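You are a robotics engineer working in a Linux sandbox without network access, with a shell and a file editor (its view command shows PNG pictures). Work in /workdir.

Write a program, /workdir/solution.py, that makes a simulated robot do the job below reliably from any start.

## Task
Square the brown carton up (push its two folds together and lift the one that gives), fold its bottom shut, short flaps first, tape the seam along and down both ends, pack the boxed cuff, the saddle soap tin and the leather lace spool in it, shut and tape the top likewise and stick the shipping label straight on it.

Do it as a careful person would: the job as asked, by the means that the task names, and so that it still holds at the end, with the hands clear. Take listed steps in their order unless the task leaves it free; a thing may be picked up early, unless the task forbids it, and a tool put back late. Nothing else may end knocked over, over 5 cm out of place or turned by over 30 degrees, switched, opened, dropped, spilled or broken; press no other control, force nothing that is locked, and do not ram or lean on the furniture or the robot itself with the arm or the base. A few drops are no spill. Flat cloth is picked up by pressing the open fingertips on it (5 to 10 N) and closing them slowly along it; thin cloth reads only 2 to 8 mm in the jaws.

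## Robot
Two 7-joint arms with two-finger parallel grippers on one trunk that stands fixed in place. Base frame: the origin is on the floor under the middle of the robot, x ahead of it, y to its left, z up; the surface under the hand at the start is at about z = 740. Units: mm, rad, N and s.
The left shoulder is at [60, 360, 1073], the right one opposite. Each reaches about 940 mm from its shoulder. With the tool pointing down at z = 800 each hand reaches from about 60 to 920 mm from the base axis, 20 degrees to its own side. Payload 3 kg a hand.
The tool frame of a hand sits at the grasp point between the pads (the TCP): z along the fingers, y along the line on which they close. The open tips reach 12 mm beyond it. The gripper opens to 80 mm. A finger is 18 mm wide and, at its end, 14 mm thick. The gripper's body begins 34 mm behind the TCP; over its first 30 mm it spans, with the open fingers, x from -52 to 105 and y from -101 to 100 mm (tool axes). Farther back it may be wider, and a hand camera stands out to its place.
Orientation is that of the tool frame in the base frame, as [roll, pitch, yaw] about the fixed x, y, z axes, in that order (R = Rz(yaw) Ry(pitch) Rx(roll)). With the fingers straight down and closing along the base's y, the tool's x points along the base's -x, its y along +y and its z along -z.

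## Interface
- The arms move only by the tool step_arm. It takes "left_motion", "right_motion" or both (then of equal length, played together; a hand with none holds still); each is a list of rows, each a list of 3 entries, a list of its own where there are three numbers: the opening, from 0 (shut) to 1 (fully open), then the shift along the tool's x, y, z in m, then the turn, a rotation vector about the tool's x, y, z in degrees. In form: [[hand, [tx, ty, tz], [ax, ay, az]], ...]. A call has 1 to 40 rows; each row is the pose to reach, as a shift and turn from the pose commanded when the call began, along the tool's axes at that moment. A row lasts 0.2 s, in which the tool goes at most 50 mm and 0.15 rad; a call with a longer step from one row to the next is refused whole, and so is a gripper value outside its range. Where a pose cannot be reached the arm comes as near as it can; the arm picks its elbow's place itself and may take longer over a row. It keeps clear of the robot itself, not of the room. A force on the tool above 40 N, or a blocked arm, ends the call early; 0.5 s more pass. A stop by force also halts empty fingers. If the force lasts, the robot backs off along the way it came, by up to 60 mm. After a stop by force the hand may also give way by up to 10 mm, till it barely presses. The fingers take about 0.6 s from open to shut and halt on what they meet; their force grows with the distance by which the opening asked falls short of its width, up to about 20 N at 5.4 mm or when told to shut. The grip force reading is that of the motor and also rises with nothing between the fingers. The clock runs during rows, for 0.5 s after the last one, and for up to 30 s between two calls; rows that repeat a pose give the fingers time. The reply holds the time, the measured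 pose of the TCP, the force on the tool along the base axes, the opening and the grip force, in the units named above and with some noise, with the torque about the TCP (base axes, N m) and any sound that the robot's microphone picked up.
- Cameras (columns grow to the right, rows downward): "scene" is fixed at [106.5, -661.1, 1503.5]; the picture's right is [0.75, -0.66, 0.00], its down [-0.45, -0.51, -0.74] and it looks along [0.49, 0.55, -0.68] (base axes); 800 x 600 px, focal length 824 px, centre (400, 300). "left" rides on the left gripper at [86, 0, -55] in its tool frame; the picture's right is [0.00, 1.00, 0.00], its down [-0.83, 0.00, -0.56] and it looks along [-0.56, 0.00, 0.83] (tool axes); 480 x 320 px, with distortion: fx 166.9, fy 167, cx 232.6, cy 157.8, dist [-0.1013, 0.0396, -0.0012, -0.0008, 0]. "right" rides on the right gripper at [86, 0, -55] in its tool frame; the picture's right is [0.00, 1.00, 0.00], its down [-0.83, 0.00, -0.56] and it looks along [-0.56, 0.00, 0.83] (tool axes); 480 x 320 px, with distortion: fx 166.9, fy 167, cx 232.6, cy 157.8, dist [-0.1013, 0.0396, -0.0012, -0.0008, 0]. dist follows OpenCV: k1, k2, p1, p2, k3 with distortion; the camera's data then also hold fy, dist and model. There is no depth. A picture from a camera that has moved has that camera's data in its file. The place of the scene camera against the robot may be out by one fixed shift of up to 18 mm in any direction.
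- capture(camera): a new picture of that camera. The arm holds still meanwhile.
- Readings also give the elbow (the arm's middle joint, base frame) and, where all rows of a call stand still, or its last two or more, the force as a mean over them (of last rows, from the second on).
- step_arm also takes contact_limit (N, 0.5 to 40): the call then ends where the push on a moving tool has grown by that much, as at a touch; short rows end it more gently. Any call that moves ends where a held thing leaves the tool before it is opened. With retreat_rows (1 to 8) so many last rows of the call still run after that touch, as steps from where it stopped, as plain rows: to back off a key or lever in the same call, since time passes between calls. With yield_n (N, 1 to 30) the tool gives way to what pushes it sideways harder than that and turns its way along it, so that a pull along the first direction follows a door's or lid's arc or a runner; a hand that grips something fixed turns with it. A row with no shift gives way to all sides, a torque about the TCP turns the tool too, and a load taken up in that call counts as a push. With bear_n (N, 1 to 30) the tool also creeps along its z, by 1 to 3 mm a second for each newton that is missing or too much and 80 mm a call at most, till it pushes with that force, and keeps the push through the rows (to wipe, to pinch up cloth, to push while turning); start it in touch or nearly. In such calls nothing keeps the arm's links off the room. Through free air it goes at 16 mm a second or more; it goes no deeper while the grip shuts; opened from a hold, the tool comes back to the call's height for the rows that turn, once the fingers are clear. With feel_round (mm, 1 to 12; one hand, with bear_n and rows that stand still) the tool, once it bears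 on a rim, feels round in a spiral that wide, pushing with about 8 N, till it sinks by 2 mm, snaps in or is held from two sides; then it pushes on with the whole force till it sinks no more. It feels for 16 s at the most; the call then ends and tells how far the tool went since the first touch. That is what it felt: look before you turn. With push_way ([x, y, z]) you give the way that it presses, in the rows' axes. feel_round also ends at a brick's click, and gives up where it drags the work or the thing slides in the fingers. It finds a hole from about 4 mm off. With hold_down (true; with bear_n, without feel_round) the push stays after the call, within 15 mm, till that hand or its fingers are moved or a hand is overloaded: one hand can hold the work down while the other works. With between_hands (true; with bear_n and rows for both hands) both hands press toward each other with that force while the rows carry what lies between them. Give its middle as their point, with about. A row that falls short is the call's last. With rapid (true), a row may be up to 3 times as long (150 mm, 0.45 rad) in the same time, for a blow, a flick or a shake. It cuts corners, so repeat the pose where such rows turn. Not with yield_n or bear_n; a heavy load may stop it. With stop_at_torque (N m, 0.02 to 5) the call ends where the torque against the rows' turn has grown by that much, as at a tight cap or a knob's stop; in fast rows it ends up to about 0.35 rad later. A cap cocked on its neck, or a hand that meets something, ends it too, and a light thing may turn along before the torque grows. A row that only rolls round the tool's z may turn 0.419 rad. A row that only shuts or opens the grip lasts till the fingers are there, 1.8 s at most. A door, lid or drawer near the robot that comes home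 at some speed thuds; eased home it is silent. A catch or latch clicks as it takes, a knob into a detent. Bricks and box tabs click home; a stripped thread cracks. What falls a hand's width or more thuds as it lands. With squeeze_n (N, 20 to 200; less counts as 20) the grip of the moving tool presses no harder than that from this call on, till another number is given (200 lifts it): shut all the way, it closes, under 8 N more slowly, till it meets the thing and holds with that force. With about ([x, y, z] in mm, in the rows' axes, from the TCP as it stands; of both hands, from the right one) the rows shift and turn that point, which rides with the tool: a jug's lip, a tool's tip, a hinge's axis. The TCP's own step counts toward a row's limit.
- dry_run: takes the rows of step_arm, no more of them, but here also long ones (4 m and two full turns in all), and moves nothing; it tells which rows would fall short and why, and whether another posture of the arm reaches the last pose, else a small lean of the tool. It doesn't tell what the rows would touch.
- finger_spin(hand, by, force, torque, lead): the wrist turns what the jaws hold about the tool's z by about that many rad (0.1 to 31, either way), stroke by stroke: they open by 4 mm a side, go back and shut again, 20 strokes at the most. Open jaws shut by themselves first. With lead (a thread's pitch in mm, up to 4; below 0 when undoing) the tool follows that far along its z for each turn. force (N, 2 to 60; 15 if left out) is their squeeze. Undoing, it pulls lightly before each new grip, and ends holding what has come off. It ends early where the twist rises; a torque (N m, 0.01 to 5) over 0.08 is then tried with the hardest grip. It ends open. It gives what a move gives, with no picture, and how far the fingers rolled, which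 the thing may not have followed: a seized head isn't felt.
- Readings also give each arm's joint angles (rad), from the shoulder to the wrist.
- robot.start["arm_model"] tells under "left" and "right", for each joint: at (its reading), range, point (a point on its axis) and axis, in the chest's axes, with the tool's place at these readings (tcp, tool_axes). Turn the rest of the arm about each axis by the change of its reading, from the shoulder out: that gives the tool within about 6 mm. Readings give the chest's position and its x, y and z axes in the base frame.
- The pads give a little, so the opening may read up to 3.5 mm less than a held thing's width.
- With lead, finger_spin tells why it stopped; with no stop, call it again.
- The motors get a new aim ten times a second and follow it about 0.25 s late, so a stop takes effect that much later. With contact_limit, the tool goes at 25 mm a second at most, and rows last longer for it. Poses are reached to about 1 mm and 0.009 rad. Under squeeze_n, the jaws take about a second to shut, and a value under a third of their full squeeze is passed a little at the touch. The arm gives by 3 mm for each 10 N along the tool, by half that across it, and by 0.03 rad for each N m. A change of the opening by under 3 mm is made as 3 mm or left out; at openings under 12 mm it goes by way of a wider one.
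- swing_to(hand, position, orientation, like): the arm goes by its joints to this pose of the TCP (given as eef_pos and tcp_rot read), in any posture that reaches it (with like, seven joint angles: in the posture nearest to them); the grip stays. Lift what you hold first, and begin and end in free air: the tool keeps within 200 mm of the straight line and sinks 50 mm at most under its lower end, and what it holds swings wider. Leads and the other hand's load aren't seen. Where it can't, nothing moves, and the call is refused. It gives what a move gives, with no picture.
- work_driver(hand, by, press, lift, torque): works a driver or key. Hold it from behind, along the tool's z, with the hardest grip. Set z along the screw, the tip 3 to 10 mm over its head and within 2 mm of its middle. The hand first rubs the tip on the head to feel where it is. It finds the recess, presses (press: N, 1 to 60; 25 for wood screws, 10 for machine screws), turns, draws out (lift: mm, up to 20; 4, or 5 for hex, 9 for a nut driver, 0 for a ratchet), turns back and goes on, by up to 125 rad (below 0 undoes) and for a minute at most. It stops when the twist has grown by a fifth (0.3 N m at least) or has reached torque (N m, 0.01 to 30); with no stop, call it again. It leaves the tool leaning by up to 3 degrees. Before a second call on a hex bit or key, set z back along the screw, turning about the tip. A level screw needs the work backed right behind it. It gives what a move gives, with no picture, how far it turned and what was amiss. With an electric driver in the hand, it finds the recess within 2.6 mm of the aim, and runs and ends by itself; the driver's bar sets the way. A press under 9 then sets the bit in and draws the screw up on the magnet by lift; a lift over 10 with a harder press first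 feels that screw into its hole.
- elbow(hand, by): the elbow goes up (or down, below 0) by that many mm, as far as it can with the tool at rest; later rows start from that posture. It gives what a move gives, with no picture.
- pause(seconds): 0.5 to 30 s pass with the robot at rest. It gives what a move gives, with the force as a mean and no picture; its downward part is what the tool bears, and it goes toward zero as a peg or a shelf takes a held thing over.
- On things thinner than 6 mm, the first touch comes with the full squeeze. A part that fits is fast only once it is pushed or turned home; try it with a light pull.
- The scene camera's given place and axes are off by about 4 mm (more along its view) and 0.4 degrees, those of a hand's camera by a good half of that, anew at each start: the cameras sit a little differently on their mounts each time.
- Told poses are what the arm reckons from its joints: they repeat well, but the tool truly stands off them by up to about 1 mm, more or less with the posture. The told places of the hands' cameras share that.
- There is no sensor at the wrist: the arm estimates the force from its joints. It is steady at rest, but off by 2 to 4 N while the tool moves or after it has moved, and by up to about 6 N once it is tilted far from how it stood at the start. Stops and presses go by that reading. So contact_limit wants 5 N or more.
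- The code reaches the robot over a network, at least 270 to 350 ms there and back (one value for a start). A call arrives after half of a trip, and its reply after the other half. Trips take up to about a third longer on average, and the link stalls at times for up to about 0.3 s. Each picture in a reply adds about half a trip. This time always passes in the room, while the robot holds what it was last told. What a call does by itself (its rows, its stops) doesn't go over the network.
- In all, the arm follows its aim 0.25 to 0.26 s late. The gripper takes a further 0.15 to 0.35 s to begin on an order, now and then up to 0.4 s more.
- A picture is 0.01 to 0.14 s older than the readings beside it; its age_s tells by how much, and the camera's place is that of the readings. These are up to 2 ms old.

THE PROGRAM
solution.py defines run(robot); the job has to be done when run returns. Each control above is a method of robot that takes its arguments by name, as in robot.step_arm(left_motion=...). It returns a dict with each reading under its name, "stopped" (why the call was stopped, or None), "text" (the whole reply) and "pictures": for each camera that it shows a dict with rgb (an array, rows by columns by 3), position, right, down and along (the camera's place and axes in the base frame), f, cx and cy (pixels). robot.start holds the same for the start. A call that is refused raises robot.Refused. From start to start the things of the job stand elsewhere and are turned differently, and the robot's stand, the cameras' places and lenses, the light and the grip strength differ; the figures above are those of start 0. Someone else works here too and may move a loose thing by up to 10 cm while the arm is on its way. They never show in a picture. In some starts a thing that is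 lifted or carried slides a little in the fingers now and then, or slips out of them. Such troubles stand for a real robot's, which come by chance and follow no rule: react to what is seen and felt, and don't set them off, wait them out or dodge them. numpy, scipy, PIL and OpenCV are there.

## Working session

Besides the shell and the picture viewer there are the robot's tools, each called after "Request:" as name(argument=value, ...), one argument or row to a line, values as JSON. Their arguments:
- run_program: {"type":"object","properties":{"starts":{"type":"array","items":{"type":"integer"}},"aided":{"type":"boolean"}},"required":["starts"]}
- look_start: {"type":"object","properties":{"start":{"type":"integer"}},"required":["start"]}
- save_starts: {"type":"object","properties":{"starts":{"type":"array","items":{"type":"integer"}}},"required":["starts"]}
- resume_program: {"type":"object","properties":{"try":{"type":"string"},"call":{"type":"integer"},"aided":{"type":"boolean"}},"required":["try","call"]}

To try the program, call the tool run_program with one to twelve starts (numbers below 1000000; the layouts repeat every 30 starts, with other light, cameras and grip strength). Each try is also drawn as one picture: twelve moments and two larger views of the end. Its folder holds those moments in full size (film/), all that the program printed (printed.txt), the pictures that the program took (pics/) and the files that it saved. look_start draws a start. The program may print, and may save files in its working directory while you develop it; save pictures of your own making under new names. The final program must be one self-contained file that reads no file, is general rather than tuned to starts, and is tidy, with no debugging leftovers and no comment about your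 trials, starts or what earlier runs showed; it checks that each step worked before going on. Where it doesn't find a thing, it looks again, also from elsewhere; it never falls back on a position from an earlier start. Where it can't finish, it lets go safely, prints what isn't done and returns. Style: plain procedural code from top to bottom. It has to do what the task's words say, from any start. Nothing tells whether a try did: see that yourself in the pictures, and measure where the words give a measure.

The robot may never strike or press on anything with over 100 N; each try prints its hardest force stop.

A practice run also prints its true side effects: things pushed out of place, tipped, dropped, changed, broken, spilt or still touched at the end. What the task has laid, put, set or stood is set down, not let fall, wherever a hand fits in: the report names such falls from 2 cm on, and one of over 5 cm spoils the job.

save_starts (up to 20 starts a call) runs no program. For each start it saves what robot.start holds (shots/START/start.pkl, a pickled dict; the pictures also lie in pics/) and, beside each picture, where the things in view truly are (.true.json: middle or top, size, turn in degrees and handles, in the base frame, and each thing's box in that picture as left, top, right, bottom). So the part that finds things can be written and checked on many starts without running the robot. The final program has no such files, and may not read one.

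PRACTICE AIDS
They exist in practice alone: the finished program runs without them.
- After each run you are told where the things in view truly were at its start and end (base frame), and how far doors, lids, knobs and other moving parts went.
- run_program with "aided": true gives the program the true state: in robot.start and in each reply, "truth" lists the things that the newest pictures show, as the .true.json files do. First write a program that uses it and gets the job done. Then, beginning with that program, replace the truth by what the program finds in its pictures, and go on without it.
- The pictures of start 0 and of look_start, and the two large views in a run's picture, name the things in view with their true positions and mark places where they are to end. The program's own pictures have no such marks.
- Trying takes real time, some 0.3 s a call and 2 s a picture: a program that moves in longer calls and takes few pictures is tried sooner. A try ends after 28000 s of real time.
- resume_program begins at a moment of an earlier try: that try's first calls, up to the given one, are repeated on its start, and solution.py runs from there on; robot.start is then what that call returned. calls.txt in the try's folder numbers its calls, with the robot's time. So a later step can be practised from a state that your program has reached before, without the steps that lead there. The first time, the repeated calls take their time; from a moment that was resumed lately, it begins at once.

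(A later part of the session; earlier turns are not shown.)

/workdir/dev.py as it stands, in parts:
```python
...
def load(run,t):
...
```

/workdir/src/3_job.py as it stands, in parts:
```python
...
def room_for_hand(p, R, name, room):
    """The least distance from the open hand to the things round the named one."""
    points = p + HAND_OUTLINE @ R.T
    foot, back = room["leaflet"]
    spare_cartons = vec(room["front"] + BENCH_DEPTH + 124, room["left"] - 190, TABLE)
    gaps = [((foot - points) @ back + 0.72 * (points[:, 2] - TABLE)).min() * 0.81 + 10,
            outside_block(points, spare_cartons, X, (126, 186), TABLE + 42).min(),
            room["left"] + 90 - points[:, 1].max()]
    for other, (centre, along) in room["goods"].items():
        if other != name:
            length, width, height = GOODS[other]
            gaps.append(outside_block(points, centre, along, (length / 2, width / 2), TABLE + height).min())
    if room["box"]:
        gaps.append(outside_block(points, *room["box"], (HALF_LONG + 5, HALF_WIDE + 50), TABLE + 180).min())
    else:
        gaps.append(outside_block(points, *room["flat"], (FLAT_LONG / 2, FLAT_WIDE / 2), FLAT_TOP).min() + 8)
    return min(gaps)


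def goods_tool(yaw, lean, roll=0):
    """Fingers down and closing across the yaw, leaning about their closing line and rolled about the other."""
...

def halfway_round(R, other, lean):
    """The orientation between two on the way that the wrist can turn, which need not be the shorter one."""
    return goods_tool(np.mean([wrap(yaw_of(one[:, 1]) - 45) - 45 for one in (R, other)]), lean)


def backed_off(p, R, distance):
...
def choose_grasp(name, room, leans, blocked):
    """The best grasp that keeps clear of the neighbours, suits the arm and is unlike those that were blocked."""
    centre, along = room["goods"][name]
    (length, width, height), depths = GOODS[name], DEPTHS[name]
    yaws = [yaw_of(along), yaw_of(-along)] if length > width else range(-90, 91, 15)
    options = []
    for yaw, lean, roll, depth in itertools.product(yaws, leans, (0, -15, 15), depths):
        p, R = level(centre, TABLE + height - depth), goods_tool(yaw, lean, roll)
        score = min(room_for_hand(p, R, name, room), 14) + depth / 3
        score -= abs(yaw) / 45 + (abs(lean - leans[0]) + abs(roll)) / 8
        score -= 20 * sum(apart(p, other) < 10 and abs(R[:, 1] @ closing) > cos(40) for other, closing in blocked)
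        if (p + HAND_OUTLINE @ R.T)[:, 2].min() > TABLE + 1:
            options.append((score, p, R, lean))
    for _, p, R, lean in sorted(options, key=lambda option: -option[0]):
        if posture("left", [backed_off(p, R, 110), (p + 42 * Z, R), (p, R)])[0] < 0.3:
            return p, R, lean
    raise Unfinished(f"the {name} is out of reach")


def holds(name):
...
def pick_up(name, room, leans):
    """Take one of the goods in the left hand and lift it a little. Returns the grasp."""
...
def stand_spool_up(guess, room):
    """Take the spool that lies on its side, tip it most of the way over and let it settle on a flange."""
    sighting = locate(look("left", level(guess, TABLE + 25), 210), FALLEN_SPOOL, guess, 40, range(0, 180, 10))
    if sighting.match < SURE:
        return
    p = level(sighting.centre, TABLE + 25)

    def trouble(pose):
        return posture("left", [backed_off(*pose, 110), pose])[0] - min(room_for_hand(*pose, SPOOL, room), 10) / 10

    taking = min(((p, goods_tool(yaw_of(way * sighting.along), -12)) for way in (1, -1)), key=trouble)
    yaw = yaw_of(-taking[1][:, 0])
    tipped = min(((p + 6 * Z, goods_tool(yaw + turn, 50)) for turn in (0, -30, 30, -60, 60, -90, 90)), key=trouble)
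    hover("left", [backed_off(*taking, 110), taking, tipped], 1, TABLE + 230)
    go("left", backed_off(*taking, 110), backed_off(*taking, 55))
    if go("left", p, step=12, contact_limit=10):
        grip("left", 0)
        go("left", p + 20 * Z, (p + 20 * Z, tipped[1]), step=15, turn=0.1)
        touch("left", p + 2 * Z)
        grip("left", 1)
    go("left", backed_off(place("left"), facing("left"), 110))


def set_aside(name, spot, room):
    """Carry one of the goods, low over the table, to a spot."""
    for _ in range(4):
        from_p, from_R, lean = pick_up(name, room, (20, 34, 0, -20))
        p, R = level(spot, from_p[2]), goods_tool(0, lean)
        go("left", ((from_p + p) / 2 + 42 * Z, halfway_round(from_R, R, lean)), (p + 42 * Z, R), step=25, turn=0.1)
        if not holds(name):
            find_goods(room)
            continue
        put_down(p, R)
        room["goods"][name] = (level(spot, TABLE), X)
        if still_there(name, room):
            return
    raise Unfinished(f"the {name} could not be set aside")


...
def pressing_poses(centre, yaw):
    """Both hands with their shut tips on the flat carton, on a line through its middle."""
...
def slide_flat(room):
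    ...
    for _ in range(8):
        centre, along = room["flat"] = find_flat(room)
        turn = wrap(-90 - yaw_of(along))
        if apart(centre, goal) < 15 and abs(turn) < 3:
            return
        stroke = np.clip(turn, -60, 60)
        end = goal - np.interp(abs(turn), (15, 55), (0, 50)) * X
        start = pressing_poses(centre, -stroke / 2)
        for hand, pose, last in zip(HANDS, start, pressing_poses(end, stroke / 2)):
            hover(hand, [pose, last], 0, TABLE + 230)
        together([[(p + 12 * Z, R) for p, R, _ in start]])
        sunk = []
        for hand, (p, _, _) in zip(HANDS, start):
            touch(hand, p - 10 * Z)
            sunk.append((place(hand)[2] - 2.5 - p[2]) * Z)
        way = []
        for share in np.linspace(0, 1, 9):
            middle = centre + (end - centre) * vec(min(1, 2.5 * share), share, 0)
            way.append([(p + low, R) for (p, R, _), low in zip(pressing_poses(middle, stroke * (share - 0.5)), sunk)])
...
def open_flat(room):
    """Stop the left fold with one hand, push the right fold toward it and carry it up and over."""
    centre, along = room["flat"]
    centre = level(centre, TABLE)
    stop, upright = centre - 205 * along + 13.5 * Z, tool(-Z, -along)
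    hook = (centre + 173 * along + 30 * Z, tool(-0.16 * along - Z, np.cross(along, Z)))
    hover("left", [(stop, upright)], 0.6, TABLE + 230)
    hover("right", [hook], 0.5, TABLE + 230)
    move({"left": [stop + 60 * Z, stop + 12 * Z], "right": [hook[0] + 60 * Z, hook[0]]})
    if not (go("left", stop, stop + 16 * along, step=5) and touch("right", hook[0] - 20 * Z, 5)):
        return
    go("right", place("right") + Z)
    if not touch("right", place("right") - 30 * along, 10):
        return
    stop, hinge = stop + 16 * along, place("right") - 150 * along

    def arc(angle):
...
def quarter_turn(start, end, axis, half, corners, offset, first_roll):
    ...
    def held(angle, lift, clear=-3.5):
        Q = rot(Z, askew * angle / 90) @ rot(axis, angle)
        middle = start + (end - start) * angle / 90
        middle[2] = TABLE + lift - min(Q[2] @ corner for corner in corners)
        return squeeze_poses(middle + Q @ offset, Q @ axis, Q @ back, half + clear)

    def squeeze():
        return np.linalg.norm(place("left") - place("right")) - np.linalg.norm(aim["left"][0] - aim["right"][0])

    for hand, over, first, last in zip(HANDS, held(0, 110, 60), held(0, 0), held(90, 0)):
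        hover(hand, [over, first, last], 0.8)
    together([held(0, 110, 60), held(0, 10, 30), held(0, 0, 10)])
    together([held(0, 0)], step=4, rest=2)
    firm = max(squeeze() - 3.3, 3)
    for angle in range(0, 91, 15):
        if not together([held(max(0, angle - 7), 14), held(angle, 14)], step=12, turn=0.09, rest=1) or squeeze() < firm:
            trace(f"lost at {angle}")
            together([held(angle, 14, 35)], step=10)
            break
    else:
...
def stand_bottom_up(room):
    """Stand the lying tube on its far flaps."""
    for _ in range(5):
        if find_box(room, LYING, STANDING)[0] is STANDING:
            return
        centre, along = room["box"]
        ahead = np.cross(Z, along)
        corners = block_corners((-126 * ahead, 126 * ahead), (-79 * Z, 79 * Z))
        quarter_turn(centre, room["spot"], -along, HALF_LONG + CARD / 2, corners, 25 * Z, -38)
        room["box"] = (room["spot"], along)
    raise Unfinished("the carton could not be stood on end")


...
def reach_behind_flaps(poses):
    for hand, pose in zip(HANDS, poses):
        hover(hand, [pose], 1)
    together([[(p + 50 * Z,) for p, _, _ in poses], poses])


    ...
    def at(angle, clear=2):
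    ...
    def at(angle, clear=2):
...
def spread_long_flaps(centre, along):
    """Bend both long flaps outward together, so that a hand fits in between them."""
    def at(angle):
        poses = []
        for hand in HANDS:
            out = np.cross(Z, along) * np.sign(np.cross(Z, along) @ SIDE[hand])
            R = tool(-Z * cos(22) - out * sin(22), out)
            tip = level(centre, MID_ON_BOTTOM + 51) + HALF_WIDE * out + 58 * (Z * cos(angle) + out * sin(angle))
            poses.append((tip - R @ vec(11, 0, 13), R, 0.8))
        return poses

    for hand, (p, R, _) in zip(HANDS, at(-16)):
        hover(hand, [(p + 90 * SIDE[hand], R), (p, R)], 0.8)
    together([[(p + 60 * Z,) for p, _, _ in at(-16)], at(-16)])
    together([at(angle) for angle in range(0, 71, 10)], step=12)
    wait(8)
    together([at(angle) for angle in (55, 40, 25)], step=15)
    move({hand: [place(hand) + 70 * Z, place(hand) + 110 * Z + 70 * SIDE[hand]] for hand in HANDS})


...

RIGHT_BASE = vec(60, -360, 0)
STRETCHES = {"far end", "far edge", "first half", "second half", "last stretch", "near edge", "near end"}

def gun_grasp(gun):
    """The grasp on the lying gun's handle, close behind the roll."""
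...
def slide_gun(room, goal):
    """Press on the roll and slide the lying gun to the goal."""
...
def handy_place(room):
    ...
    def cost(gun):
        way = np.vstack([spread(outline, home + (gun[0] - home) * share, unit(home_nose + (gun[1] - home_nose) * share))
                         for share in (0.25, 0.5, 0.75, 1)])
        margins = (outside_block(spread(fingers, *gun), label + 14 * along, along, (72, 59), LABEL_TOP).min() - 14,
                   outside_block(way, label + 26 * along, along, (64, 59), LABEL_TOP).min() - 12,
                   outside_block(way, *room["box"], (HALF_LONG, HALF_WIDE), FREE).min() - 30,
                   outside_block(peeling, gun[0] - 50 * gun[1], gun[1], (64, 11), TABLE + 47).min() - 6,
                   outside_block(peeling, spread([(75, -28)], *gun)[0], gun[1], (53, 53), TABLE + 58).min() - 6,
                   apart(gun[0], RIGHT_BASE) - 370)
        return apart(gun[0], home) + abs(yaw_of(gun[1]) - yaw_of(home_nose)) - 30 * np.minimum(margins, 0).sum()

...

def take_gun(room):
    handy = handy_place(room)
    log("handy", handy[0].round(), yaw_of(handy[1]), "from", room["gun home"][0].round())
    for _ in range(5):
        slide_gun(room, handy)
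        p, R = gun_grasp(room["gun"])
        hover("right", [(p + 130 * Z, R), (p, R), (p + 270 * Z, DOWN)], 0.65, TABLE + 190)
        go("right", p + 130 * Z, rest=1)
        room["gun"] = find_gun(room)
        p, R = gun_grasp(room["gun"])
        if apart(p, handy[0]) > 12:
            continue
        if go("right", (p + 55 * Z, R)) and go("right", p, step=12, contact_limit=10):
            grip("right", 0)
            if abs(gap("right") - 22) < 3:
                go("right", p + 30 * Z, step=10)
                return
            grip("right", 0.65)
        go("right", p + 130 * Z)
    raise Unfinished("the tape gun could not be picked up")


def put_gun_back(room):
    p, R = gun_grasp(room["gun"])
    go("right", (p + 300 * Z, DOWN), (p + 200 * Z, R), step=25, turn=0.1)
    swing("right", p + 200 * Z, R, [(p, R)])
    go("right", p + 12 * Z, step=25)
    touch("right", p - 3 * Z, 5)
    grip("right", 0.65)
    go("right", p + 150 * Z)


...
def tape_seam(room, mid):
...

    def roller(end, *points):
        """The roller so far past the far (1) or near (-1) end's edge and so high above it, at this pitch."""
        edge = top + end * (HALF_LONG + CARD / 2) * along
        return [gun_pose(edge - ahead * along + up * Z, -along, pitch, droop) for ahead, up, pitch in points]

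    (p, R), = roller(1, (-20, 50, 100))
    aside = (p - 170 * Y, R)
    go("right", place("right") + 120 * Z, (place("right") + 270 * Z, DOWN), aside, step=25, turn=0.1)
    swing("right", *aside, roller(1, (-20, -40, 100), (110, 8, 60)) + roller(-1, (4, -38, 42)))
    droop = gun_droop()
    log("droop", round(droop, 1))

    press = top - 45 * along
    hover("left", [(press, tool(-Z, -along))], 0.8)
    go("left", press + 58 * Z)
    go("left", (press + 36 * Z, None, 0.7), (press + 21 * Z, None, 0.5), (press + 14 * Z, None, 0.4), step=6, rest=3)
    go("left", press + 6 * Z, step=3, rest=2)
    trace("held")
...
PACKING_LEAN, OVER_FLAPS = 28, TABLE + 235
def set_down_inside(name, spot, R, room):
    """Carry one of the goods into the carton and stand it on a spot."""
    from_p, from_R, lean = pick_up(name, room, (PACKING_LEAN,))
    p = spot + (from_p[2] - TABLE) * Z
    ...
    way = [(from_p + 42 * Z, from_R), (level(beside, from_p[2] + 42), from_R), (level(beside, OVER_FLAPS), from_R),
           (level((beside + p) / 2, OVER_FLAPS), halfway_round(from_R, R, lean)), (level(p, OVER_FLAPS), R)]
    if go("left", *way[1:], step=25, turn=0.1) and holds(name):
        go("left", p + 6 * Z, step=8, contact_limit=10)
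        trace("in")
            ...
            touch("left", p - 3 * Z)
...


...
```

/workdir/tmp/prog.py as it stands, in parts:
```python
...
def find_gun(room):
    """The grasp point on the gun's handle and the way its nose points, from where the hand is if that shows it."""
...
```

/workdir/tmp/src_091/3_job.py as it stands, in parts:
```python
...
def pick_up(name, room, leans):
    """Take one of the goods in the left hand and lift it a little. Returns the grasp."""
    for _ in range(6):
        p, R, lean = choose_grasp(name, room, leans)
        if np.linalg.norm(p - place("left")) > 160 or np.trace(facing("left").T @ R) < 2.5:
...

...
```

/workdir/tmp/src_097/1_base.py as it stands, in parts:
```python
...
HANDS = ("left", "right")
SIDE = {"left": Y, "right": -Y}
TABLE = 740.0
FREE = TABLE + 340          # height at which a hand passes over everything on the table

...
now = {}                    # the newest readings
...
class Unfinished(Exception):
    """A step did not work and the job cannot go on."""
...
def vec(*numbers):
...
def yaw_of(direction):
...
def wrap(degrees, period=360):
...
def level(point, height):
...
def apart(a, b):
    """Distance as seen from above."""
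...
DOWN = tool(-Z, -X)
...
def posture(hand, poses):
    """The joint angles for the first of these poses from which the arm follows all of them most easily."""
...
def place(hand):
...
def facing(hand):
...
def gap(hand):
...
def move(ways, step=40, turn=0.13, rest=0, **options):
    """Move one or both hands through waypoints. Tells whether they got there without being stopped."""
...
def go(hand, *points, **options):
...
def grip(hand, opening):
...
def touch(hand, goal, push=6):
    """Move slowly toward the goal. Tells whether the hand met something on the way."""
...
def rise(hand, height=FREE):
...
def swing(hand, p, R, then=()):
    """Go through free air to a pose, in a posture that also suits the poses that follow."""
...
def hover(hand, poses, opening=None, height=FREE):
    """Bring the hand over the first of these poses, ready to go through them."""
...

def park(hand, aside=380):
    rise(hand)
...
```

```bash
cd /workdir && python - <<'EOF'
def edit(f,pairs):
    s=open(f).read()
    for a,b in pairs:
        assert s.count(a)==1,(a,s.count(a)); s=s.replace(a,b)
    open(f,'w').write(s)
edit('src/1_base.py',[('''def park(hand''','''def hover_both(ways, opening, height=FREE):
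    """Hover with both hands, each over the first of its poses. The hand that is more in the other's way goes first."""
    for i in sorted((0, 1), key=lambda i: apart(place(HANDS[i]), ways[1 - i][0][0])):
        hover(HANDS[i], ways[i], opening, height)


def park(hand''')])
edit('src/3_job.py',[
('''            room["left"] + 90 - points[:, 1].max()]''','''            room["left"] + 50 - (p - 420 * R[:, 2])[1]]  # the wrist and the wall beside the table'''),
('''        score -= abs(yaw) / 45 + (abs(lean''','''        score -= abs(yaw) / 45 + 5 * (abs(yaw) > 135) + (abs(lean'''),
('''def halfway_round(R, other, lean):
    """The orientation between two on the way that the wrist can turn, which need not be the shorter one."""
    return goods_tool(np.mean([wrap(yaw_of(one[:, 1]) - 45) - 45 for one in (R, other)]), lean)
''','''def halfway_round(goal, lean):
    """The left hand's orientation halfway to the goal, on the way that unwinds the wrist."""
    wound = np.degrees(now["left_joint angles"][6]) + yaw_of(place("left") - BASE["left"])
    yaw = wound + wrap(yaw_of(facing("left")[:, 1]) - 90 - wound)
    return goods_tool((yaw + wrap(yaw_of(goal[:, 1]) - 90)) / 2, lean)
'''),
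('''halfway_round(from_R, R, lean)), (p + 42''','''halfway_round(R, lean)), (p + 42'''),
('''        from_p, from_R, lean = pick_up(name, room, (20, 34, 0, -20))''','''        from_p, _, lean = pick_up(name, room, (20, 34, 0, -20))'''),
('''    go("left", backed_off(place("left"), facing("left"), 110))


def set_aside''','''    p, R = backed_off(place("left"), facing("left"), 50)
    go("left", p, p + 100 * Z)


def set_aside'''),
('''        for hand, pose, last in zip(HANDS, start, pressing_poses(end, stroke / 2)):
            hover(hand, [pose, last], 0, TABLE + 230)
''','''        hover_both(list(zip(start, pressing_poses(end, stroke / 2))), 0, TABLE + 230)
'''),
('''    hover("left", [(stop, upright)], 0.6, TABLE + 230)
    hover("right", [hook], 0.5, TABLE + 230)
    move({"left": [stop + 60 * Z, stop + 12 * Z], "right"''','''    hover_both([[(stop, upright)], [hook]], 0.5, TABLE + 230)
    move({"left": [(stop + 60 * Z, None, 0.6), stop + 12 * Z], "right"'''),
('''    for hand, over, first, last in zip(HANDS, held(0, 110, 60), held(0, 0), held(90, 0)):
        hover(hand, [over, first, last], 0.8)
''','''    hover_both(list(zip(held(0, 110, 60), held(0, 0), held(90, 0))), 0.8)
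'''),
('''    for hand, pose in zip(HANDS, poses):
        hover(hand, [pose], 1)
    together''','''    hover_both([[pose] for pose in poses], 1)
    together'''),
('''    for hand, (p, R, _) in zip(HANDS, at(-16)):
        hover(hand, [(p + 90 * SIDE[hand], R), (p, R)], 0.8)
''','''    hover_both([[(p + 90 * SIDE[hand], R), (p, R)] for hand, (p, R, _) in zip(HANDS, at(-16))], 0.8)
'''),
('''RIGHT_BASE = vec(60, -360, 0)
''',''),
('''apart(gun[0], RIGHT_BASE)''','''apart(gun[0], BASE["right"])'''),
('''def take_gun(room):
    handy''','''def holds_gun():
    return abs(gap("right") - 22) < 3


def take_gun(room, ready, then):
    """Pick the gun up and bring it to the ready pose, in a posture that suits the poses that follow."""
    handy'''),
('''    for _ in range(5):
        slide_gun(room, handy)''','''    for _ in range(6):
        slide_gun(room, handy)'''),
('''            if abs(gap("right") - 22) < 3:
                go("right", p + 30 * Z, step=10)
                return
            grip("right", 0.65)
        go("right", p + 130 * Z)
    raise Unfinished("the tape gun could not be picked up")


def put_gun_back(room):
    p, R = gun_grasp(room["gun"])
    go("right", (p + 300 * Z, DOWN), (p + 200 * Z, R), step=25, turn=0.1)
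    swing("right", p + 200 * Z, R, [(p, R)])
    go("right", p + 12 * Z, step=25)
    touch("right", p - 3 * Z, 5)
    grip("right", 0.65)
    go("right", p + 150 * Z)
''','''            if holds_gun():
                go("right", p + 30 * Z, step=10)
            if holds_gun():
                go("right", p + 150 * Z, (p + 300 * Z, DOWN), ready, step=25, turn=0.1)
            if holds_gun():
                swing("right", *ready, then)
            if holds_gun():
                return
            grip("right", 0.65)
        rise("right", TABLE + 160)
        room["gun"] = find_gun(room)
    raise Unfinished("the tape gun could not be picked up")


def put_gun_back(room):
    p, R = gun_grasp(room["gun"])
    go("right", (p + 300 * Z, DOWN), (p + 200 * Z, R), step=25, turn=0.1)
    swing("right", p + 200 * Z, R, [(p, R)])
    if holds_gun():
        go("right", p + 12 * Z, step=25)
    if holds_gun():
        touch("right", p - 3 * Z, 5)
    dropped = not holds_gun()
    grip("right", 0.65)
    go("right", p + 150 * Z)
    if dropped:
        room["gun"] = find_gun(room)
'''),
('''    take_gun(room)
    centre, along = room["box"]
    top''','''    centre, along = room["box"]
    top'''),
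('''    go("right", place("right") + 120 * Z, (place("right") + 270 * Z, DOWN), aside, step=25, turn=0.1)
    swing("right", *aside, roller(1, (-20, -40, 100), (110, 8, 60)) + roller(-1, (4, -38, 42)))
''','''    take_gun(room, aside, roller(1, (-20, -40, 100), (110, 8, 60)) + roller(-1, (4, -38, 42)))
'''),
('''halfway_round(from_R, R, lean)), (level(p, OVER_FLAPS), R)]
    if go("left", *way[1:], step=25, turn=0.1) and holds(name):
''','''halfway_round(R, lean)), (level(p, OVER_FLAPS), R)]
    if not go("left", *way[1:], step=25, turn=0.1) and holds(name):
        # The wrist has come to an end, so the arm takes another posture.
        go("left", way[3], way[2], step=25, turn=0.1)
        hover("left", [way[4], (p, R)])
        go("left", way[4], step=25)
    if holds(name):
'''),
])
edit('src/1_base.py',[('''SIDE = {"left": Y, "right": -Y}
''','''SIDE = {"left": Y, "right": -Y}
BASE = {hand: 60 * X + 360 * SIDE[hand] for hand in HANDS}
''')])
EOF
python build.py; cp drv.py solution.py; sed -n '/^def set_down_inside/,/^def push/p' src/3_job.py
```

```text
1584 lines; longest 127
def set_down_inside(name, spot, R, room):
    """Carry one of the goods into the carton and stand it on a spot."""
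    from_p, from_R, lean = pick_up(name, room, (PACKING_LEAN,))
    p = spot + (from_p[2] - TABLE) * Z
    beside = p + 260 * Y if from_p[1] > p[1] + 260 else from_p
    way = [(from_p + 42 * Z, from_R), (level(beside, from_p[2] + 42), from_R), (level(beside, OVER_FLAPS), from_R),
           (level((beside + p) / 2, OVER_FLAPS), halfway_round(R, lean)), (level(p, OVER_FLAPS), R)]
    if not go("left", *way[1:], step=25, turn=0.1) and holds(name):
        # The wrist has come to an end, so the arm takes another posture.
        go("left", way[3], way[2], step=25, turn=0.1)
        hover("left", [way[4], (p, R)])
        go("left", way[4], step=25)
    if holds(name):
        go("left", p + 6 * Z, step=8, contact_limit=10)
        trace("in")
        if place("left")[2] < p[2] + 16:
            touch("left", p - 3 * Z)
            trace(f"down {place('left')[2] - p[2]:.1f}")
            grip("left", 0.95)
    go("left", level(place("left"), OVER_FLAPS), step=20)
    if holds(name):
        go("left", *way[-2::-1], step=25, turn=0.1)
        if holds(name):
            put_down(from_p, from_R)


def push_to_middle(p, R, astray):
```

```bash
cd /workdir && python - <<'EOF'
f='src/3_job.py'; s=open(f).read()
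a='''        go("left", way[3], way[2], step=25, turn=0.1)
'''
assert s.count(a)==1
open(f,'w').write(s.replace(a,'''        rise("left", OVER_FLAPS)
'''+a))
EOF
```

```text
(no output)
```

Request:
run_program(
  starts=[220,221,222,224,225,226],
  aided=true,
)

```text
start 220: the program ran to its end; ended at 1402 s after 631 calls; force stops 0; side effects: none; picture: runs/103_start220/film.png
truly, at the start (base frame, mm): brown carton middle [528.0, -76.0, 742.0], turned -108.0 degrees; boxed cuff middle [355.0, 135.0, 758.0], turned 90.0 degrees; brown carton inside top [486.0, -62.0, 818.0], turned -108.0 degrees; saddle soap tin middle [514.0, 161.0, 753.0], turned -1.0 degrees; leather lace spool middle [530.0, 363.0, 758.0], turned -140.0 degrees; shipping label middle [606.0, -406.0, 815.0], turned -94.0 degrees; brown carton back top flap middle [565.0, -247.0, 751.0], turned to 0.0 degrees (shut 90.0, open 0.0); carton leaflet middle [814.0, -89.0, 873.0], turned -89.0 degrees; brown carton right top flap middle [551.0, -274.0, 744.0], turned to -0.0 degrees (shut 90.0, open 0.0); label feeder middle [632.0, -408.0, 777.0], turned -94.0 degrees; brown carton front top flap middle [612.0, -104.0, 742.0], turned to 0.0 degrees (shut 90.0, open 0.0); brown carton back wall middle [480.0, -219.0, 751.0], turned to 178.0 degrees (shut 90.0, open 0.0); brown carton left top flap middle [618.0, -75.0, 748.0], turned to 0.0 degrees (shut 90.0, open 0.0); brown carton right wall middle [471.0, -247.0, 744.0], turned to 2.0 degrees (shut 90.0, open 0.0); brown carton left wall middle [537.0, -48.0, 748.0], turned to 2.0 degrees (shut 90.0, open 0.0); card bundle middle [790.0, 325.0, 761.0], turned -90.0 degrees
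truly, at the end (base frame, mm): brown carton middle [493.0, -4.0, 792.0], turned 180.0 degrees; shipping label middle [490.0, 36.0, 845.0], turned -91.0 degrees; red tape gun middle [400.0, -483.0, 769.0], turned 69.0 degrees; brown carton back top flap middle [487.0, 111.0, 843.0], turned to 90.2 degrees (shut 90.0, open 0.0); brown carton back wall middle [487.0, 150.0, 792.0], turned to 92.5 degrees (shut 90.0, open 0.0); label feeder middle [632.0, -408.0, 777.0], turned -94.0 degrees; brown carton right top flap middle [421.0, 75.0, 838.0], turned to 91.5 degrees (shut 90.0, open 0.0); brown carton right wall middle [383.0, 74.0, 792.0], turned to 87.5 degrees (shut 90.0, open 0.0); brown carton left top flap middle [559.0, 71.0, 839.0], turned to 90.7 degrees (shut 90.0, open 0.0); brown carton front top flap middle [493.0, 34.0, 843.0], turned to 90.3 degrees (shut 90.0, open 0.0)
truly, parts that move: brown carton back top flap turns from 90 (shut) to 0 (open) degrees: 0 at the start, -67.9 to 90.4 on the way, 90.2 at the end; brown carton right top flap turns from 90 (shut) to 0 (open) degrees: -0 at the start, -0 to 151.1 on the way, 91.5 at the end; brown carton front top flap turns from 90 (shut) to 0 (open) degrees: 0 at the start, -66.8 to 90.4 on the way, 90.3 at the end; brown carton back wall turns from 90 (shut) to 0 (open) degrees: 178 at the start, 45 to 178 on the way, 92.5 at the end; brown carton left top flap turns from 90 (shut) to 0 (open) degrees: 0 at the start, -1.5 to 149.8 on the way, 90.7 at the end; brown carton right wall turns from 90 (shut) to 0 (open) degrees: 2 at the start, 2 to 135 on the way, 87.5 at the end; brown carton left wall turns from 90 (shut) to 0 (open) degrees: 2 at the start, 2 to 135 on the way, 87.5 at the end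; brown carton back bottom flap turns from 90 (shut) to 0 (open) degrees: 0 at the start, -0.4 to 90.4 on the way, 90 at the end
[980] !! ['rise:251', 'find_box:691'] None ['d as far as the arm can: row 4 (row 4: the arm is stretched; short by 30.0 mm and 0.0 rad)']
The carton is packed, taped and labelled.

start 221: the program ran to its end; ended at 1463 s after 619 calls; force stops 0; side effects: none; picture: runs/103_start221/film.png
truly, at the start (base frame, mm): boxed cuff middle [485.0, 183.0, 758.0], turned -171.0 degrees; brown carton inside top [486.0, 26.0, 818.0], turned -162.0 degrees; saddle soap tin middle [403.0, 265.0, 753.0], turned -158.0 degrees; leather lace spool middle [463.0, 357.0, 758.0], turned -100.0 degrees; shipping label middle [510.0, -365.0, 815.0], turned -90.0 degrees; brown carton left top flap middle [554.0, -88.0, 748.0], turned to 0.0 degrees (shut 90.0, open 0.0); brown carton front top flap middle [527.0, -101.0, 742.0], turned to 0.0 degrees (shut 90.0, open 0.0); brown carton left wall middle [528.0, -8.0, 748.0], turned to 2.0 degrees (shut 90.0, open 0.0); carton leaflet middle [769.0, -15.0, 873.0], turned -90.0 degrees; brown carton left bottom flap middle [502.0, 73.0, 748.0], turned to 0.0 degrees (shut 90.0, open 0.0); brown carton back top flap middle [384.0, -147.0, 751.0], turned to 0.0 degrees (shut 90.0, open 0.0); brown carton front bottom flap middle [473.0, 68.0, 742.0], turned to 0.0 degrees (shut 90.0, open 0.0); card bundle middle [740.0, 425.0, 761.0], turned -90.0 degrees; label feeder middle [536.0, -365.0, 777.0], turned -90.0 degrees; brown carton back wall middle [357.0, -63.0, 751.0], turned to 178.0 degrees (shut 90.0, open 0.0); brown carton right top flap middle [354.0, -153.0, 744.0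], turned to -0.0 degrees (shut 90.0, open 0.0)
truly, at the end (base frame, mm): brown carton middle [472.0, -5.0, 792.0], turned 180.0 degrees; shipping label middle [471.0, 36.0, 845.0], turned -91.0 degrees; red tape gun middle [338.0, -385.0, 769.0], turned 87.0 degrees; label feeder middle [535.0, -365.0, 777.0], turned -90.0 degrees; brown carton back top flap middle [467.0, 110.0, 843.0], turned to 90.2 degrees (shut 90.0, open 0.0); brown carton back wall middle [467.0, 148.0, 792.0], turned to 92.5 degrees (shut 90.0, open 0.0); brown carton right top flap middle [401.0, 74.0, 838.0], turned to 92.0 degrees (shut 90.0, open 0.0); brown carton left top flap middle [538.0, 70.0, 838.0], turned to 92.2 degrees (shut 90.0, open 0.0); brown carton right wall middle [362.0, 72.0, 792.0], turned to 87.5 degrees (shut 90.0, open 0.0); brown carton front top flap middle [472.0, 33.0, 843.0], turned to 90.3 degrees (shut 90.0, open 0.0)
truly, parts that move: brown carton left top flap turns from 90 (shut) to 0 (open) degrees: 0 at the start, -1.5 to 152.2 on the way, 92.2 at the end; brown carton front top flap turns from 90 (shut) to 0 (open) degrees: 0 at the start, -66.2 to 90.4 on the way, 90.3 at the end; brown carton left wall turns from 90 (shut) to 0 (open) degrees: 2 at the start, 2 to 135 on the way, 87.5 at the end; brown carton left bottom flap turns from 90 (shut) to 0 (open) degrees: 0 at the start, 0 to 152.8 on the way, 89.7 at the end; brown carton back top flap turns from 90 (shut) to 0 (open) degrees: 0 at the start, -67.7 to 90.4 on the way, 90.2 at the end; brown carton front bottom flap turns from 90 (shut) to 0 (open) degrees: 0 at the start, 0 to 90.4 on the way, 90 at the end; brown carton back wall turns from 90 (shut) to 0 (open) degrees: 178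 at the start, 45 to 178 on the way, 92.5 at the end; brown carton right top flap turns from 90 (shut) to 0 (open) degrees: -0 at the start, -0.1 to 151.8 on the way, 92 at the end
The carton is packed, taped and labelled.

start 222: the program ran to its end; ended at 1571 s after 682 calls; force stops 1, the hardest at 40 N; side effects: none; picture: runs/103_start222/film.png
truly, at the start (base frame, mm): brown carton middle [381.0, 202.0, 742.0], turned -97.0 degrees; boxed cuff middle [598.0, 256.0, 758.0], turned -72.0 degrees; brown carton inside top [337.0, 207.0, 818.0], turned -97.0 degrees; saddle soap tin middle [469.0, 357.0, 753.0], turned -92.0 degrees; leather lace spool middle [321.0, 435.0, 758.0], turned 46.0 degrees; shipping label middle [454.0, -284.0, 815.0], turned -88.0 degrees; carton leaflet middle [761.0, 79.0, 873.0], turned -89.0 degrees; brown carton left wall middle [385.0, 232.0, 748.0], turned to 2.0 degrees (shut 90.0, open 0.0); brown carton left bottom flap middle [300.0, 241.0, 748.0], turned to 0.0 degrees (shut 90.0, open 0.0); brown carton left top flap middle [469.0, 222.0, 748.0], turned to 0.0 degrees (shut 90.0, open 0.0); brown carton front bottom flap middle [293.0, 212.0, 742.0], turned to 0.0 degrees (shut 90.0, open 0.0); brown carton front top flap middle [469.0, 191.0, 742.0], turned to 0.0 degrees (shut 90.0, open 0.0); brown carton back top flap middle [452.0, 43.0, 751.0], turned to 0.0 degrees (shut 90.0, open 0.0); brown carton back wall middle [364.0, 53.0, 751.0], turned to 178.0 degrees (shut 90.0, open 0.0); label feeder middle [480.0, -283.0, 777.0], turned -88.0 degrees; brown carton back bottom flap middle [276.0, 63.0, 751.0], turned to 0.0 degrees (shut 90.0, open 0.0)
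truly, at the end (base frame, mm): brown carton middle [462.0, -47.0, 793.0], turned 180.0 degrees; boxed cuff middle [439.0, 286.0, 758.0], turned -119.0 degrees; brown carton inside top [462.0, 30.0, 748.0], turned 180.0 degrees; saddle soap tin middle [421.0, 648.0, 753.0], turned -92.0 degrees; leather lace spool middle [304.0, 647.0, 758.0], turned 46.0 degrees; shipping label middle [454.0, -284.0, 815.0], turned -88.0 degrees; label feeder middle [480.0, -283.0, 777.0], turned -88.0 degrees; red tape gun middle [316.0, -326.0, 769.0], turned 91.0 degrees; brown carton front top flap middle [462.0, -40.0, 881.0], turned to 9.3 degrees (shut 90.0, open 0.0)
truly, parts that move: brown carton left wall turns from 90 (shut) to 0 (open) degrees: 2 at the start, 2 to 135 on the way, 87.6 at the end; brown carton left bottom flap turns from 90 (shut) to 0 (open) degrees: 0 at the start, 0 to 153.3 on the way, 89.8 at the end; brown carton left top flap turns from 90 (shut) to 0 (open) degrees: 0 at the start, -1.5 to 0 on the way, -1.5 at the end; brown carton front bottom flap turns from 90 (shut) to 0 (open) degrees: 0 at the start, 0 to 90.4 on the way, 90.1 at the end; brown carton front top flap turns from 90 (shut) to 0 (open) degrees: 0 at the start, -67.1 to 40.4 on the way, 9.3 at the end; brown carton back top flap turns from 90 (shut) to 0 (open) degrees: 0 at the start, -66.6 to 1.9 on the way, -33.2 at the end; brown carton back wall turns from 90 (shut) to 0 (open) degrees: 178 at the start, 45 to 178 on the way, 92.4 at the end; brown carton back bottom flap turns from 90 (shut) to 0 (open) degrees: 0 at the start, -0.1 to 90.4 on the way, 89.7 at the end
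[484] !! ['slide_gun:1204', 'take_gun:1246'] stopped in row 2 (right hand): the force on the tool passed its limit at 40 N (the reading []
[1054] !! ['set_down_inside:1405', 'pack:1457'] stopped in row 22 (left hand): the held thing left the tool; the commanded pose is now the []
Stopped because the saddle soap tin could not be packed. Not done: pack it; shut and tape its top; label it.

start 224: the program ran to its end; ended at 1460 s after 651 calls; force stops 1, the hardest at 40 N; side effects: none; picture: runs/103_start224/film.png
truly, at the start (base frame, mm): brown carton middle [384.0, 57.0, 742.0], turned -59.0 degrees; boxed cuff middle [520.0, 318.0, 758.0], turned 78.0 degrees; brown carton inside top [346.0, 35.0, 818.0], turned -59.0 degrees; saddle soap tin middle [346.0, 279.0, 753.0], turned -157.0 degrees; leather lace spool middle [551.0, 164.0, 758.0], turned 69.0 degrees; shipping label middle [512.0, -330.0, 815.0], turned -68.0 degrees; label feeder middle [536.0, -320.0, 777.0], turned -68.0 degrees; brown carton back wall middle [461.0, -71.0, 751.0], turned to 178.0 degrees (shut 90.0, open 0.0); brown carton back top flap middle [537.0, -26.0, 751.0], turned to 0.0 degrees (shut 90.0, open 0.0); carton leaflet middle [757.0, -13.0, 873.0], turned -96.0 degrees; brown carton back bottom flap middle [385.0, -117.0, 751.0], turned to 0.0 degrees (shut 90.0, open 0.0); brown carton left top flap middle [442.0, 127.0, 748.0], turned to 0.0 degrees (shut 90.0, open 0.0); red tape gun middle [347.0, -381.0, 769.0], turned 93.0 degrees; brown carton front top flap middle [460.0, 103.0, 742.0], turned to 0.0 degrees (shut 90.0, open 0.0); taped parcel middle [770.0, -440.0, 800.0], turned -87.0 degrees; brown carton left wall middle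 [369.0, 83.0, 748.0], turned to 2.0 degrees (shut 90.0, open 0.0)
truly, at the end (base frame, mm): brown carton middle [480.0, 15.0, 792.0], turned -179.0 degrees; shipping label middle [477.0, 57.0, 845.0], turned -90.0 degrees; red tape gun middle [347.0, -378.0, 769.0], turned 92.0 degrees; label feeder middle [536.0, -320.0, 777.0], turned -68.0 degrees; brown carton back top flap middle [471.0, 130.0, 843.0], turned to 90.2 degrees (shut 90.0, open 0.0); brown carton back wall middle [471.0, 169.0, 792.0], turned to 92.5 degrees (shut 90.0, open 0.0); brown carton right top flap middle [406.0, 92.0, 838.0], turned to 92.4 degrees (shut 90.0, open 0.0); brown carton left top flap middle [544.0, 91.0, 839.0], turned to 90.8 degrees (shut 90.0, open 0.0); brown carton front top flap middle [479.0, 53.0, 843.0], turned to 90.3 degrees (shut 90.0, open 0.0); brown carton right wall middle [368.0, 90.0, 792.0], turned to 87.5 degrees (shut 90.0, open 0.0)
truly, parts that move: brown carton back wall turns from 90 (shut) to 0 (open) degrees: 178 at the start, 45 to 178 on the way, 92.5 at the end; brown carton back top flap turns from 90 (shut) to 0 (open) degrees: 0 at the start, -67.2 to 90.4 on the way, 90.2 at the end; brown carton back bottom flap turns from 90 (shut) to 0 (open) degrees: 0 at the start, -0.2 to 90.4 on the way, 90 at the end; brown carton left top flap turns from 90 (shut) to 0 (open) degrees: 0 at the start, -0.9 to 149.8 on the way, 90.8 at the end; brown carton front top flap turns from 90 (shut) to 0 (open) degrees: 0 at the start, -66.1 to 90.4 on the way, 90.3 at the end; brown carton left wall turns from 90 (shut) to 0 (open) degrees: 2 at the start, 2 to 135 on the way, 87.5 at the end; brown carton front bottom flap turns from 90 (shut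) to 0 (open) degrees: 0 at the start, 0 to 90.4 on the way, 90 at the end; brown carton left bottom flap turns from 90 (shut) to 0 (open) degrees: 0 at the start, 0 to 154.8 on the way, 90.8 at the end
[1162] !! ['slide_gun:1204', 'take_gun:1246'] stopped in row 3 (right hand): the force on the tool passed its limit at 40 N (the reading []
The carton is packed, taped and labelled.

start 225: the program ran to its end; ended at 1479 s after 642 calls; force stops 1, the hardest at 40 N; side effects: none; picture: runs/103_start225/film.png
truly, at the start (base frame, mm): brown carton middle [479.0, 94.0, 742.0], turned -90.0 degrees; boxed cuff middle [496.0, 359.0, 758.0], turned 130.0 degrees; brown carton inside top [434.0, 93.0, 818.0], turned -90.0 degrees; saddle soap tin middle [386.0, 328.0, 753.0], turned 88.0 degrees; leather lace spool middle [618.0, 279.0, 758.0], turned 7.0 degrees; shipping label middle [524.0, -328.0, 815.0], turned -100.0 degrees; brown carton back top flap middle [569.0, -56.0, 751.0], turned to 0.0 degrees (shut 90.0, open 0.0); brown carton back wall middle [480.0, -56.0, 751.0], turned to 178.0 degrees (shut 90.0, open 0.0); brown carton right top flap middle [565.0, -86.0, 744.0], turned to -0.0 degrees (shut 90.0, open 0.0); brown carton right wall middle [480.0, -87.0, 744.0], turned to 2.0 degrees (shut 90.0, open 0.0); brown carton left bottom flap middle [394.0, 123.0, 748.0], turned to 0.0 degrees (shut 90.0, open 0.0); brown carton left wall middle [478.0, 124.0, 748.0], turned to 2.0 degrees (shut 90.0, open 0.0); brown carton back bottom flap middle [391.0, -57.0, 751.0], turned to 0.0 degrees (shut 90.0, open 0.0); brown carton right bottom flap middle [395.0, -87.0, 744.0], turned to -0.0 degrees (shut 90.0, open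 0.0); carton leaflet middle [793.0, -76.0, 873.0], turned -88.0 degrees; brown carton front bottom flap middle [390.0, 93.0, 742.0], turned to 0.0 degrees (shut 90.0, open 0.0)
truly, at the end (base frame, mm): brown carton middle [490.0, 18.0, 792.0], turned 179.0 degrees; shipping label middle [489.0, 61.0, 845.0], turned -90.0 degrees; red tape gun middle [357.0, -452.0, 769.0], turned 90.0 degrees; label feeder middle [549.0, -332.0, 777.0], turned -100.0 degrees; brown carton back top flap middle [485.0, 134.0, 843.0], turned to 90.3 degrees (shut 90.0, open 0.0); brown carton back wall middle [486.0, 172.0, 792.0], turned to 92.5 degrees (shut 90.0, open 0.0); brown carton right top flap middle [419.0, 97.0, 837.0], turned to 93.8 degrees (shut 90.0, open 0.0); brown carton right wall middle [381.0, 96.0, 792.0], turned to 87.5 degrees (shut 90.0, open 0.0); brown carton left top flap middle [557.0, 93.0, 838.0], turned to 92.0 degrees (shut 90.0, open 0.0); brown carton front top flap middle [491.0, 56.0, 843.0], turned to 90.3 degrees (shut 90.0, open 0.0)
truly, parts that move: brown carton back top flap turns from 90 (shut) to 0 (open) degrees: 0 at the start, -67.2 to 90.4 on the way, 90.3 at the end; brown carton back wall turns from 90 (shut) to 0 (open) degrees: 178 at the start, 45 to 178 on the way, 92.5 at the end; brown carton right top flap turns from 90 (shut) to 0 (open) degrees: -0 at the start, -0 to 154.6 on the way, 93.8 at the end; brown carton right wall turns from 90 (shut) to 0 (open) degrees: 2 at the start, 2 to 135 on the way, 87.5 at the end; brown carton left bottom flap turns from 90 (shut) to 0 (open) degrees: 0 at the start, 0 to 153.9 on the way, 90.3 at the end; brown carton left wall turns from 90 (shut) to 0 (open) degrees: 2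 at the start, 2 to 135 on the way, 87.5 at the end; brown carton back bottom flap turns from 90 (shut) to 0 (open) degrees: 0 at the start, -0.1 to 90.4 on the way, 90 at the end; brown carton right bottom flap turns from 90 (shut) to 0 (open) degrees: -0 at the start, -0 to 151.2 on the way, 89.7 at the end
[1350] !! ['peel_label:1510', 'stick_label:1528'] stopped in row 5 (right hand): the force on the tool passed its limit at 40 N (the reading []
The carton is packed, taped and labelled.

start 226: the program ran to its end; ended at 1431 s after 618 calls; force stops 0; side effects: none; picture: runs/103_start226/film.png
truly, at the start (base frame, mm): brown carton middle [461.0, 99.0, 742.0], turned -111.0 degrees; boxed cuff middle [511.0, 311.0, 758.0], turned 58.0 degrees; brown carton inside top [420.0, 115.0, 818.0], turned -111.0 degrees; saddle soap tin middle [292.0, 333.0, 753.0], turned -70.0 degrees; leather lace spool middle [425.0, 379.0, 758.0], turned -3.0 degrees; shipping label middle [510.0, -365.0, 815.0], turned -90.0 degrees; carton leaflet middle [769.0, -15.0, 873.0], turned -90.0 degrees; card bundle middle [740.0, 425.0, 761.0], turned -90.0 degrees; brown carton left top flap middle [551.0, 97.0, 748.0], turned to 0.0 degrees (shut 90.0, open 0.0); brown carton front top flap middle [544.0, 67.0, 742.0], turned to 0.0 degrees (shut 90.0, open 0.0); brown carton left bottom flap middle [393.0, 157.0, 748.0], turned to 0.0 degrees (shut 90.0, open 0.0); brown carton left wall middle [472.0, 127.0, 748.0], turned to 2.0 degrees (shut 90.0, open 0.0); brown carton back top flap middle [491.0, -73.0, 751.0], turned to 0.0 degrees (shut 90.0, open 0.0); brown carton front bottom flap middle [378.0, 131.0, 742.0], turned to 0.0 degrees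 (shut 90.0, open 0.0); brown carton back wall middle [408.0, -41.0, 751.0], turned to 178.0 degrees (shut 90.0, open 0.0); brown carton back bottom flap middle [325.0, -9.0, 751.0], turned to 0.0 degrees (shut 90.0, open 0.0)
truly, at the end (base frame, mm): brown carton middle [474.0, -3.0, 792.0], turned -180.0 degrees; shipping label middle [473.0, 38.0, 845.0], turned -91.0 degrees; red tape gun middle [341.0, -378.0, 769.0], turned 88.0 degrees; label feeder middle [536.0, -365.0, 777.0], turned -90.0 degrees; brown carton back top flap middle [468.0, 112.0, 843.0], turned to 90.2 degrees (shut 90.0, open 0.0); brown carton back wall middle [467.0, 150.0, 792.0], turned to 92.5 degrees (shut 90.0, open 0.0); brown carton right top flap middle [402.0, 75.0, 837.0], turned to 93.4 degrees (shut 90.0, open 0.0); brown carton left top flap middle [539.0, 72.0, 838.0], turned to 91.3 degrees (shut 90.0, open 0.0); brown carton right wall middle [364.0, 73.0, 792.0], turned to 87.5 degrees (shut 90.0, open 0.0); brown carton front top flap middle [474.0, 35.0, 843.0], turned to 90.3 degrees (shut 90.0, open 0.0)
truly, parts that move: brown carton left top flap turns from 90 (shut) to 0 (open) degrees: 0 at the start, 0 to 150.6 on the way, 91.3 at the end; brown carton front top flap turns from 90 (shut) to 0 (open) degrees: 0 at the start, -67 to 90.4 on the way, 90.3 at the end; brown carton left bottom flap turns from 90 (shut) to 0 (open) degrees: 0 at the start, 0 to 153.7 on the way, 90.2 at the end; brown carton left wall turns from 90 (shut) to 0 (open) degrees: 2 at the start, 2 to 135 on the way, 87.5 at the end; brown carton back top flap turns from 90 (shut) to 0 (open) degrees: 0 at the start, -67.8 to 90.4 on the way, 90.2 at the end; brown carton front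 bottom flap turns from 90 (shut) to 0 (open) degrees: 0 at the start, 0 to 90.4 on the way, 90 at the end; brown carton back wall turns from 90 (shut) to 0 (open) degrees: 178 at the start, 45 to 178 on the way, 92.5 at the end; brown carton back bottom flap turns from 90 (shut) to 0 (open) degrees: 0 at the start, -0.2 to 90.4 on the way, 90 at the end
The carton is packed, taped and labelled.
```

```bash
cd /workdir && python summ.py 103
```

```text
220 (L10) table 266 516 leaflet [ 716. -104.   wall495 roll8.3 box26 gun11 flat4 cal2 | [606] sounds missing set() ; [824] see boxed cuff [316. 370.] 5.2 err [-3.1  1.7] -0.8 NOT THERE ; [1271] sounds missing set() ; [1317] label pinched roll -25 gap 0.3  ; [1378] label on box [ 0. -3.] 0.2 0.8
221 (L11) table 216 612 leaflet [666.  -8. 740 wall388 roll7.5 box24 gun11 flat5 cal2 | [659] sounds missing set() ; [1312] sounds missing set() ; [1358] label pinched roll -35 gap 0.3  ; [1423] label on box [ 5. -3.] -1.2 0.8
222 (L12) table 218 710 leaflet [660.  90. 740 wall424 roll11.1 box26 gun10 flat4 cal2 | [663] sounds missing {'near end'} ; [828] sounds missing set() ; [1108] in snap thud ; [1127] see box [455. 201.] 20.9 err [-1.9 28. ] 19.0 ##
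224 (L14) table 222 610 leaflet [661. -10. 740 wall407 roll9.1 box24 gun12 flat5 cal2 | [36] see flat [426. -13.] -59.4 err [ 3.7 -6.9] -0.4 ##  ; [126] see saddle soap tin [343. 212.] 0.0 err [ 2.5 -6.5] ## NOT THERE ; [189] see flat [426. -13.] -59.2 err [ 3.2 -6.9] -0.2 ##  ; [227] see flat [453.  84.] -90.8 err [ 4.1 -6.3] 0.2 ##  ; [262] see flat [471.  86.] -90.1 err [ 4.3 -6.3] -0.1 ##  ; [677] sounds missing set() ; [1326] sounds missing set() ; [1372] label pinched roll -35 gap 0.4  ; [1433] label on box [3. 0.] -1.1 0.76
225 (L15) table 262 564 leaflet [690. -56. 740 wall- roll9.5 box25 gun11 flat4 cal2 | [132] see saddle soap tin [433. 282.] 0.0 err [-3.4 -6.4] ## NOT THERE ; [660] sounds missing set() ; [1311] sounds missing set() ; [1380] label pinched roll 35 gap 0.3  ; [1442] label on box [ 5. -1.] 0.4 0.73
226 (L16) table 220 612 leaflet [670.  -8. 740 wall366 roll8.9 box24 gun10 flat4 cal2 | [106] see leather lace spool [382. 332.] 0.0 err [ 2.6 -2.5] NOT THERE ; [648] sounds missing set() ; [1295] sounds missing set() ; [1339] label pinched roll -35 gap 0.4  ; [1403] label on box [ 3. -1.] -0.6 0.8
```

```bash
cd /workdir; grep -v cramped runs/103_start222/log.txt | awk -F'[][]' '$2>1030 && $2<1200' | sed 's/ R e=.*g=[0-9.]*//' | cut -c1-150; python - <<'EOF'
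import json,glob
fs=sorted(glob.glob('/workdir/runs/103_start222/v*json'))
k=[i for i,f in enumerate(fs) if 'still' in f]
i0=[i for i in k if i>30][0]
for f in fs[i0:i0+5]:
    T={t['name']:t for t in json.load(open(f))['truth'] or []}
    print(f[-22:],[(n[0],T[n]['centre'],T[n]['yaw'],T[n]['tilt']) for n in('saddle soap tin','boxed cuff') if n in T])
import os
os.system('cd /workdir; python mont.py 2 1.2 '+' '.join(f[:-4]+'png' for f in (fs[i0+1],fs[i0+3])))
EOF
```

```text
[1033] top [0.91 0.61]
[1033] box 0 [0.9 0.6]
[1033] see box [460. 160.] -1.3 err [1.  0.6] -0.2 bbf=90 btf=-38 bw=92 ftf=-38 ltf=0 lw=88 rtf=0 rw=88
[1039] see boxed cuff [543. 649.] 0.5 err [0.7 1.6] -0.5 
[1054] !! ['set_down_inside:1405', 'pack:1457'] stopped in row 22 (left hand): the held thing left the tool; the commanded pose is now the []
[1063] box 0 [0.91]
[1063] see box [460. 158.] -1.2 err [1.2 0.4] -0.1 btf=-38 bw=92 ftf=-38 lbf=90 ltf=0 lw=88 rtf=0 rw=88
[1063] inside boxed cuff [ -92. -100.    0.] 0.0
[1074] rim [423. 645. 740.] 0.06
[1080] rim [305. 648. 740.] 0.02
[1087] see boxed cuff [439. 288.] 64.9 err [ 1.5 -1.4] 0.9 
[1108] in: L e=[0, 0, 0] F=[2, 0, -3] g=57.2 snap thud
[1127] box 0 [0.63]
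[1127] see box [455. 201.] 20.9 err [-1.9 28. ] 19.0 ## bbf=90 bw=92 fbf=90 ftf=-37 lbf=90 ltf=-1 lw=88 rw=88
[1127] inside boxed cuff [ -87. -141.    0.] 0.0
[1137] rim [422. 645. 740.] 0.06
[1144] rim [305. 647. 740.] 0.02
[1151] see boxed cuff [440. 289.] 61.9 err [0.4 2.2] 1.9 
[1171] in: L e=[0, 0, 0] F=[4, 1, -1] g=54.3 
[1191] box 0 [0.68]
[1195] box 0 [0.69]
[1195] see box [459.  35.] 1.6 err [1.8 0.3] btf=-38 bw=92 ftf=9 ltf=-1 lw=88 rtf=0
[1195] inside boxed cuff [-20. 251.   0.] 0.82
2/v63_still_there.json [('s', [420.0, 645.0, 753.0], -92.0, 0), ('b', [542.0, 647.0, 758.0], -179.0, 0)]
t222/v64_find_box.json [('s', [420.0, 645.0, 753.0], -92.0, 0), ('b', [438.0, 289.0, 758.0], -116.0, 0)]
22/v65_find_goods.json [('s', [420.0, 645.0, 753.0], -92.0, 0), ('b', [438.0, 289.0, 758.0], -116.0, 0)]
t222/v66_gold_rim.json [('s', [420.0, 645.0, 753.0], -92.0, 0), ('b', [438.0, 289.0, 758.0], -116.0, 0)]
t222/v67_gold_rim.json [('s', [420.0, 645.0, 753.0], -92.0, 0), ('b', [438.0, 289.0, 758.0], -116.0, 0)]
```

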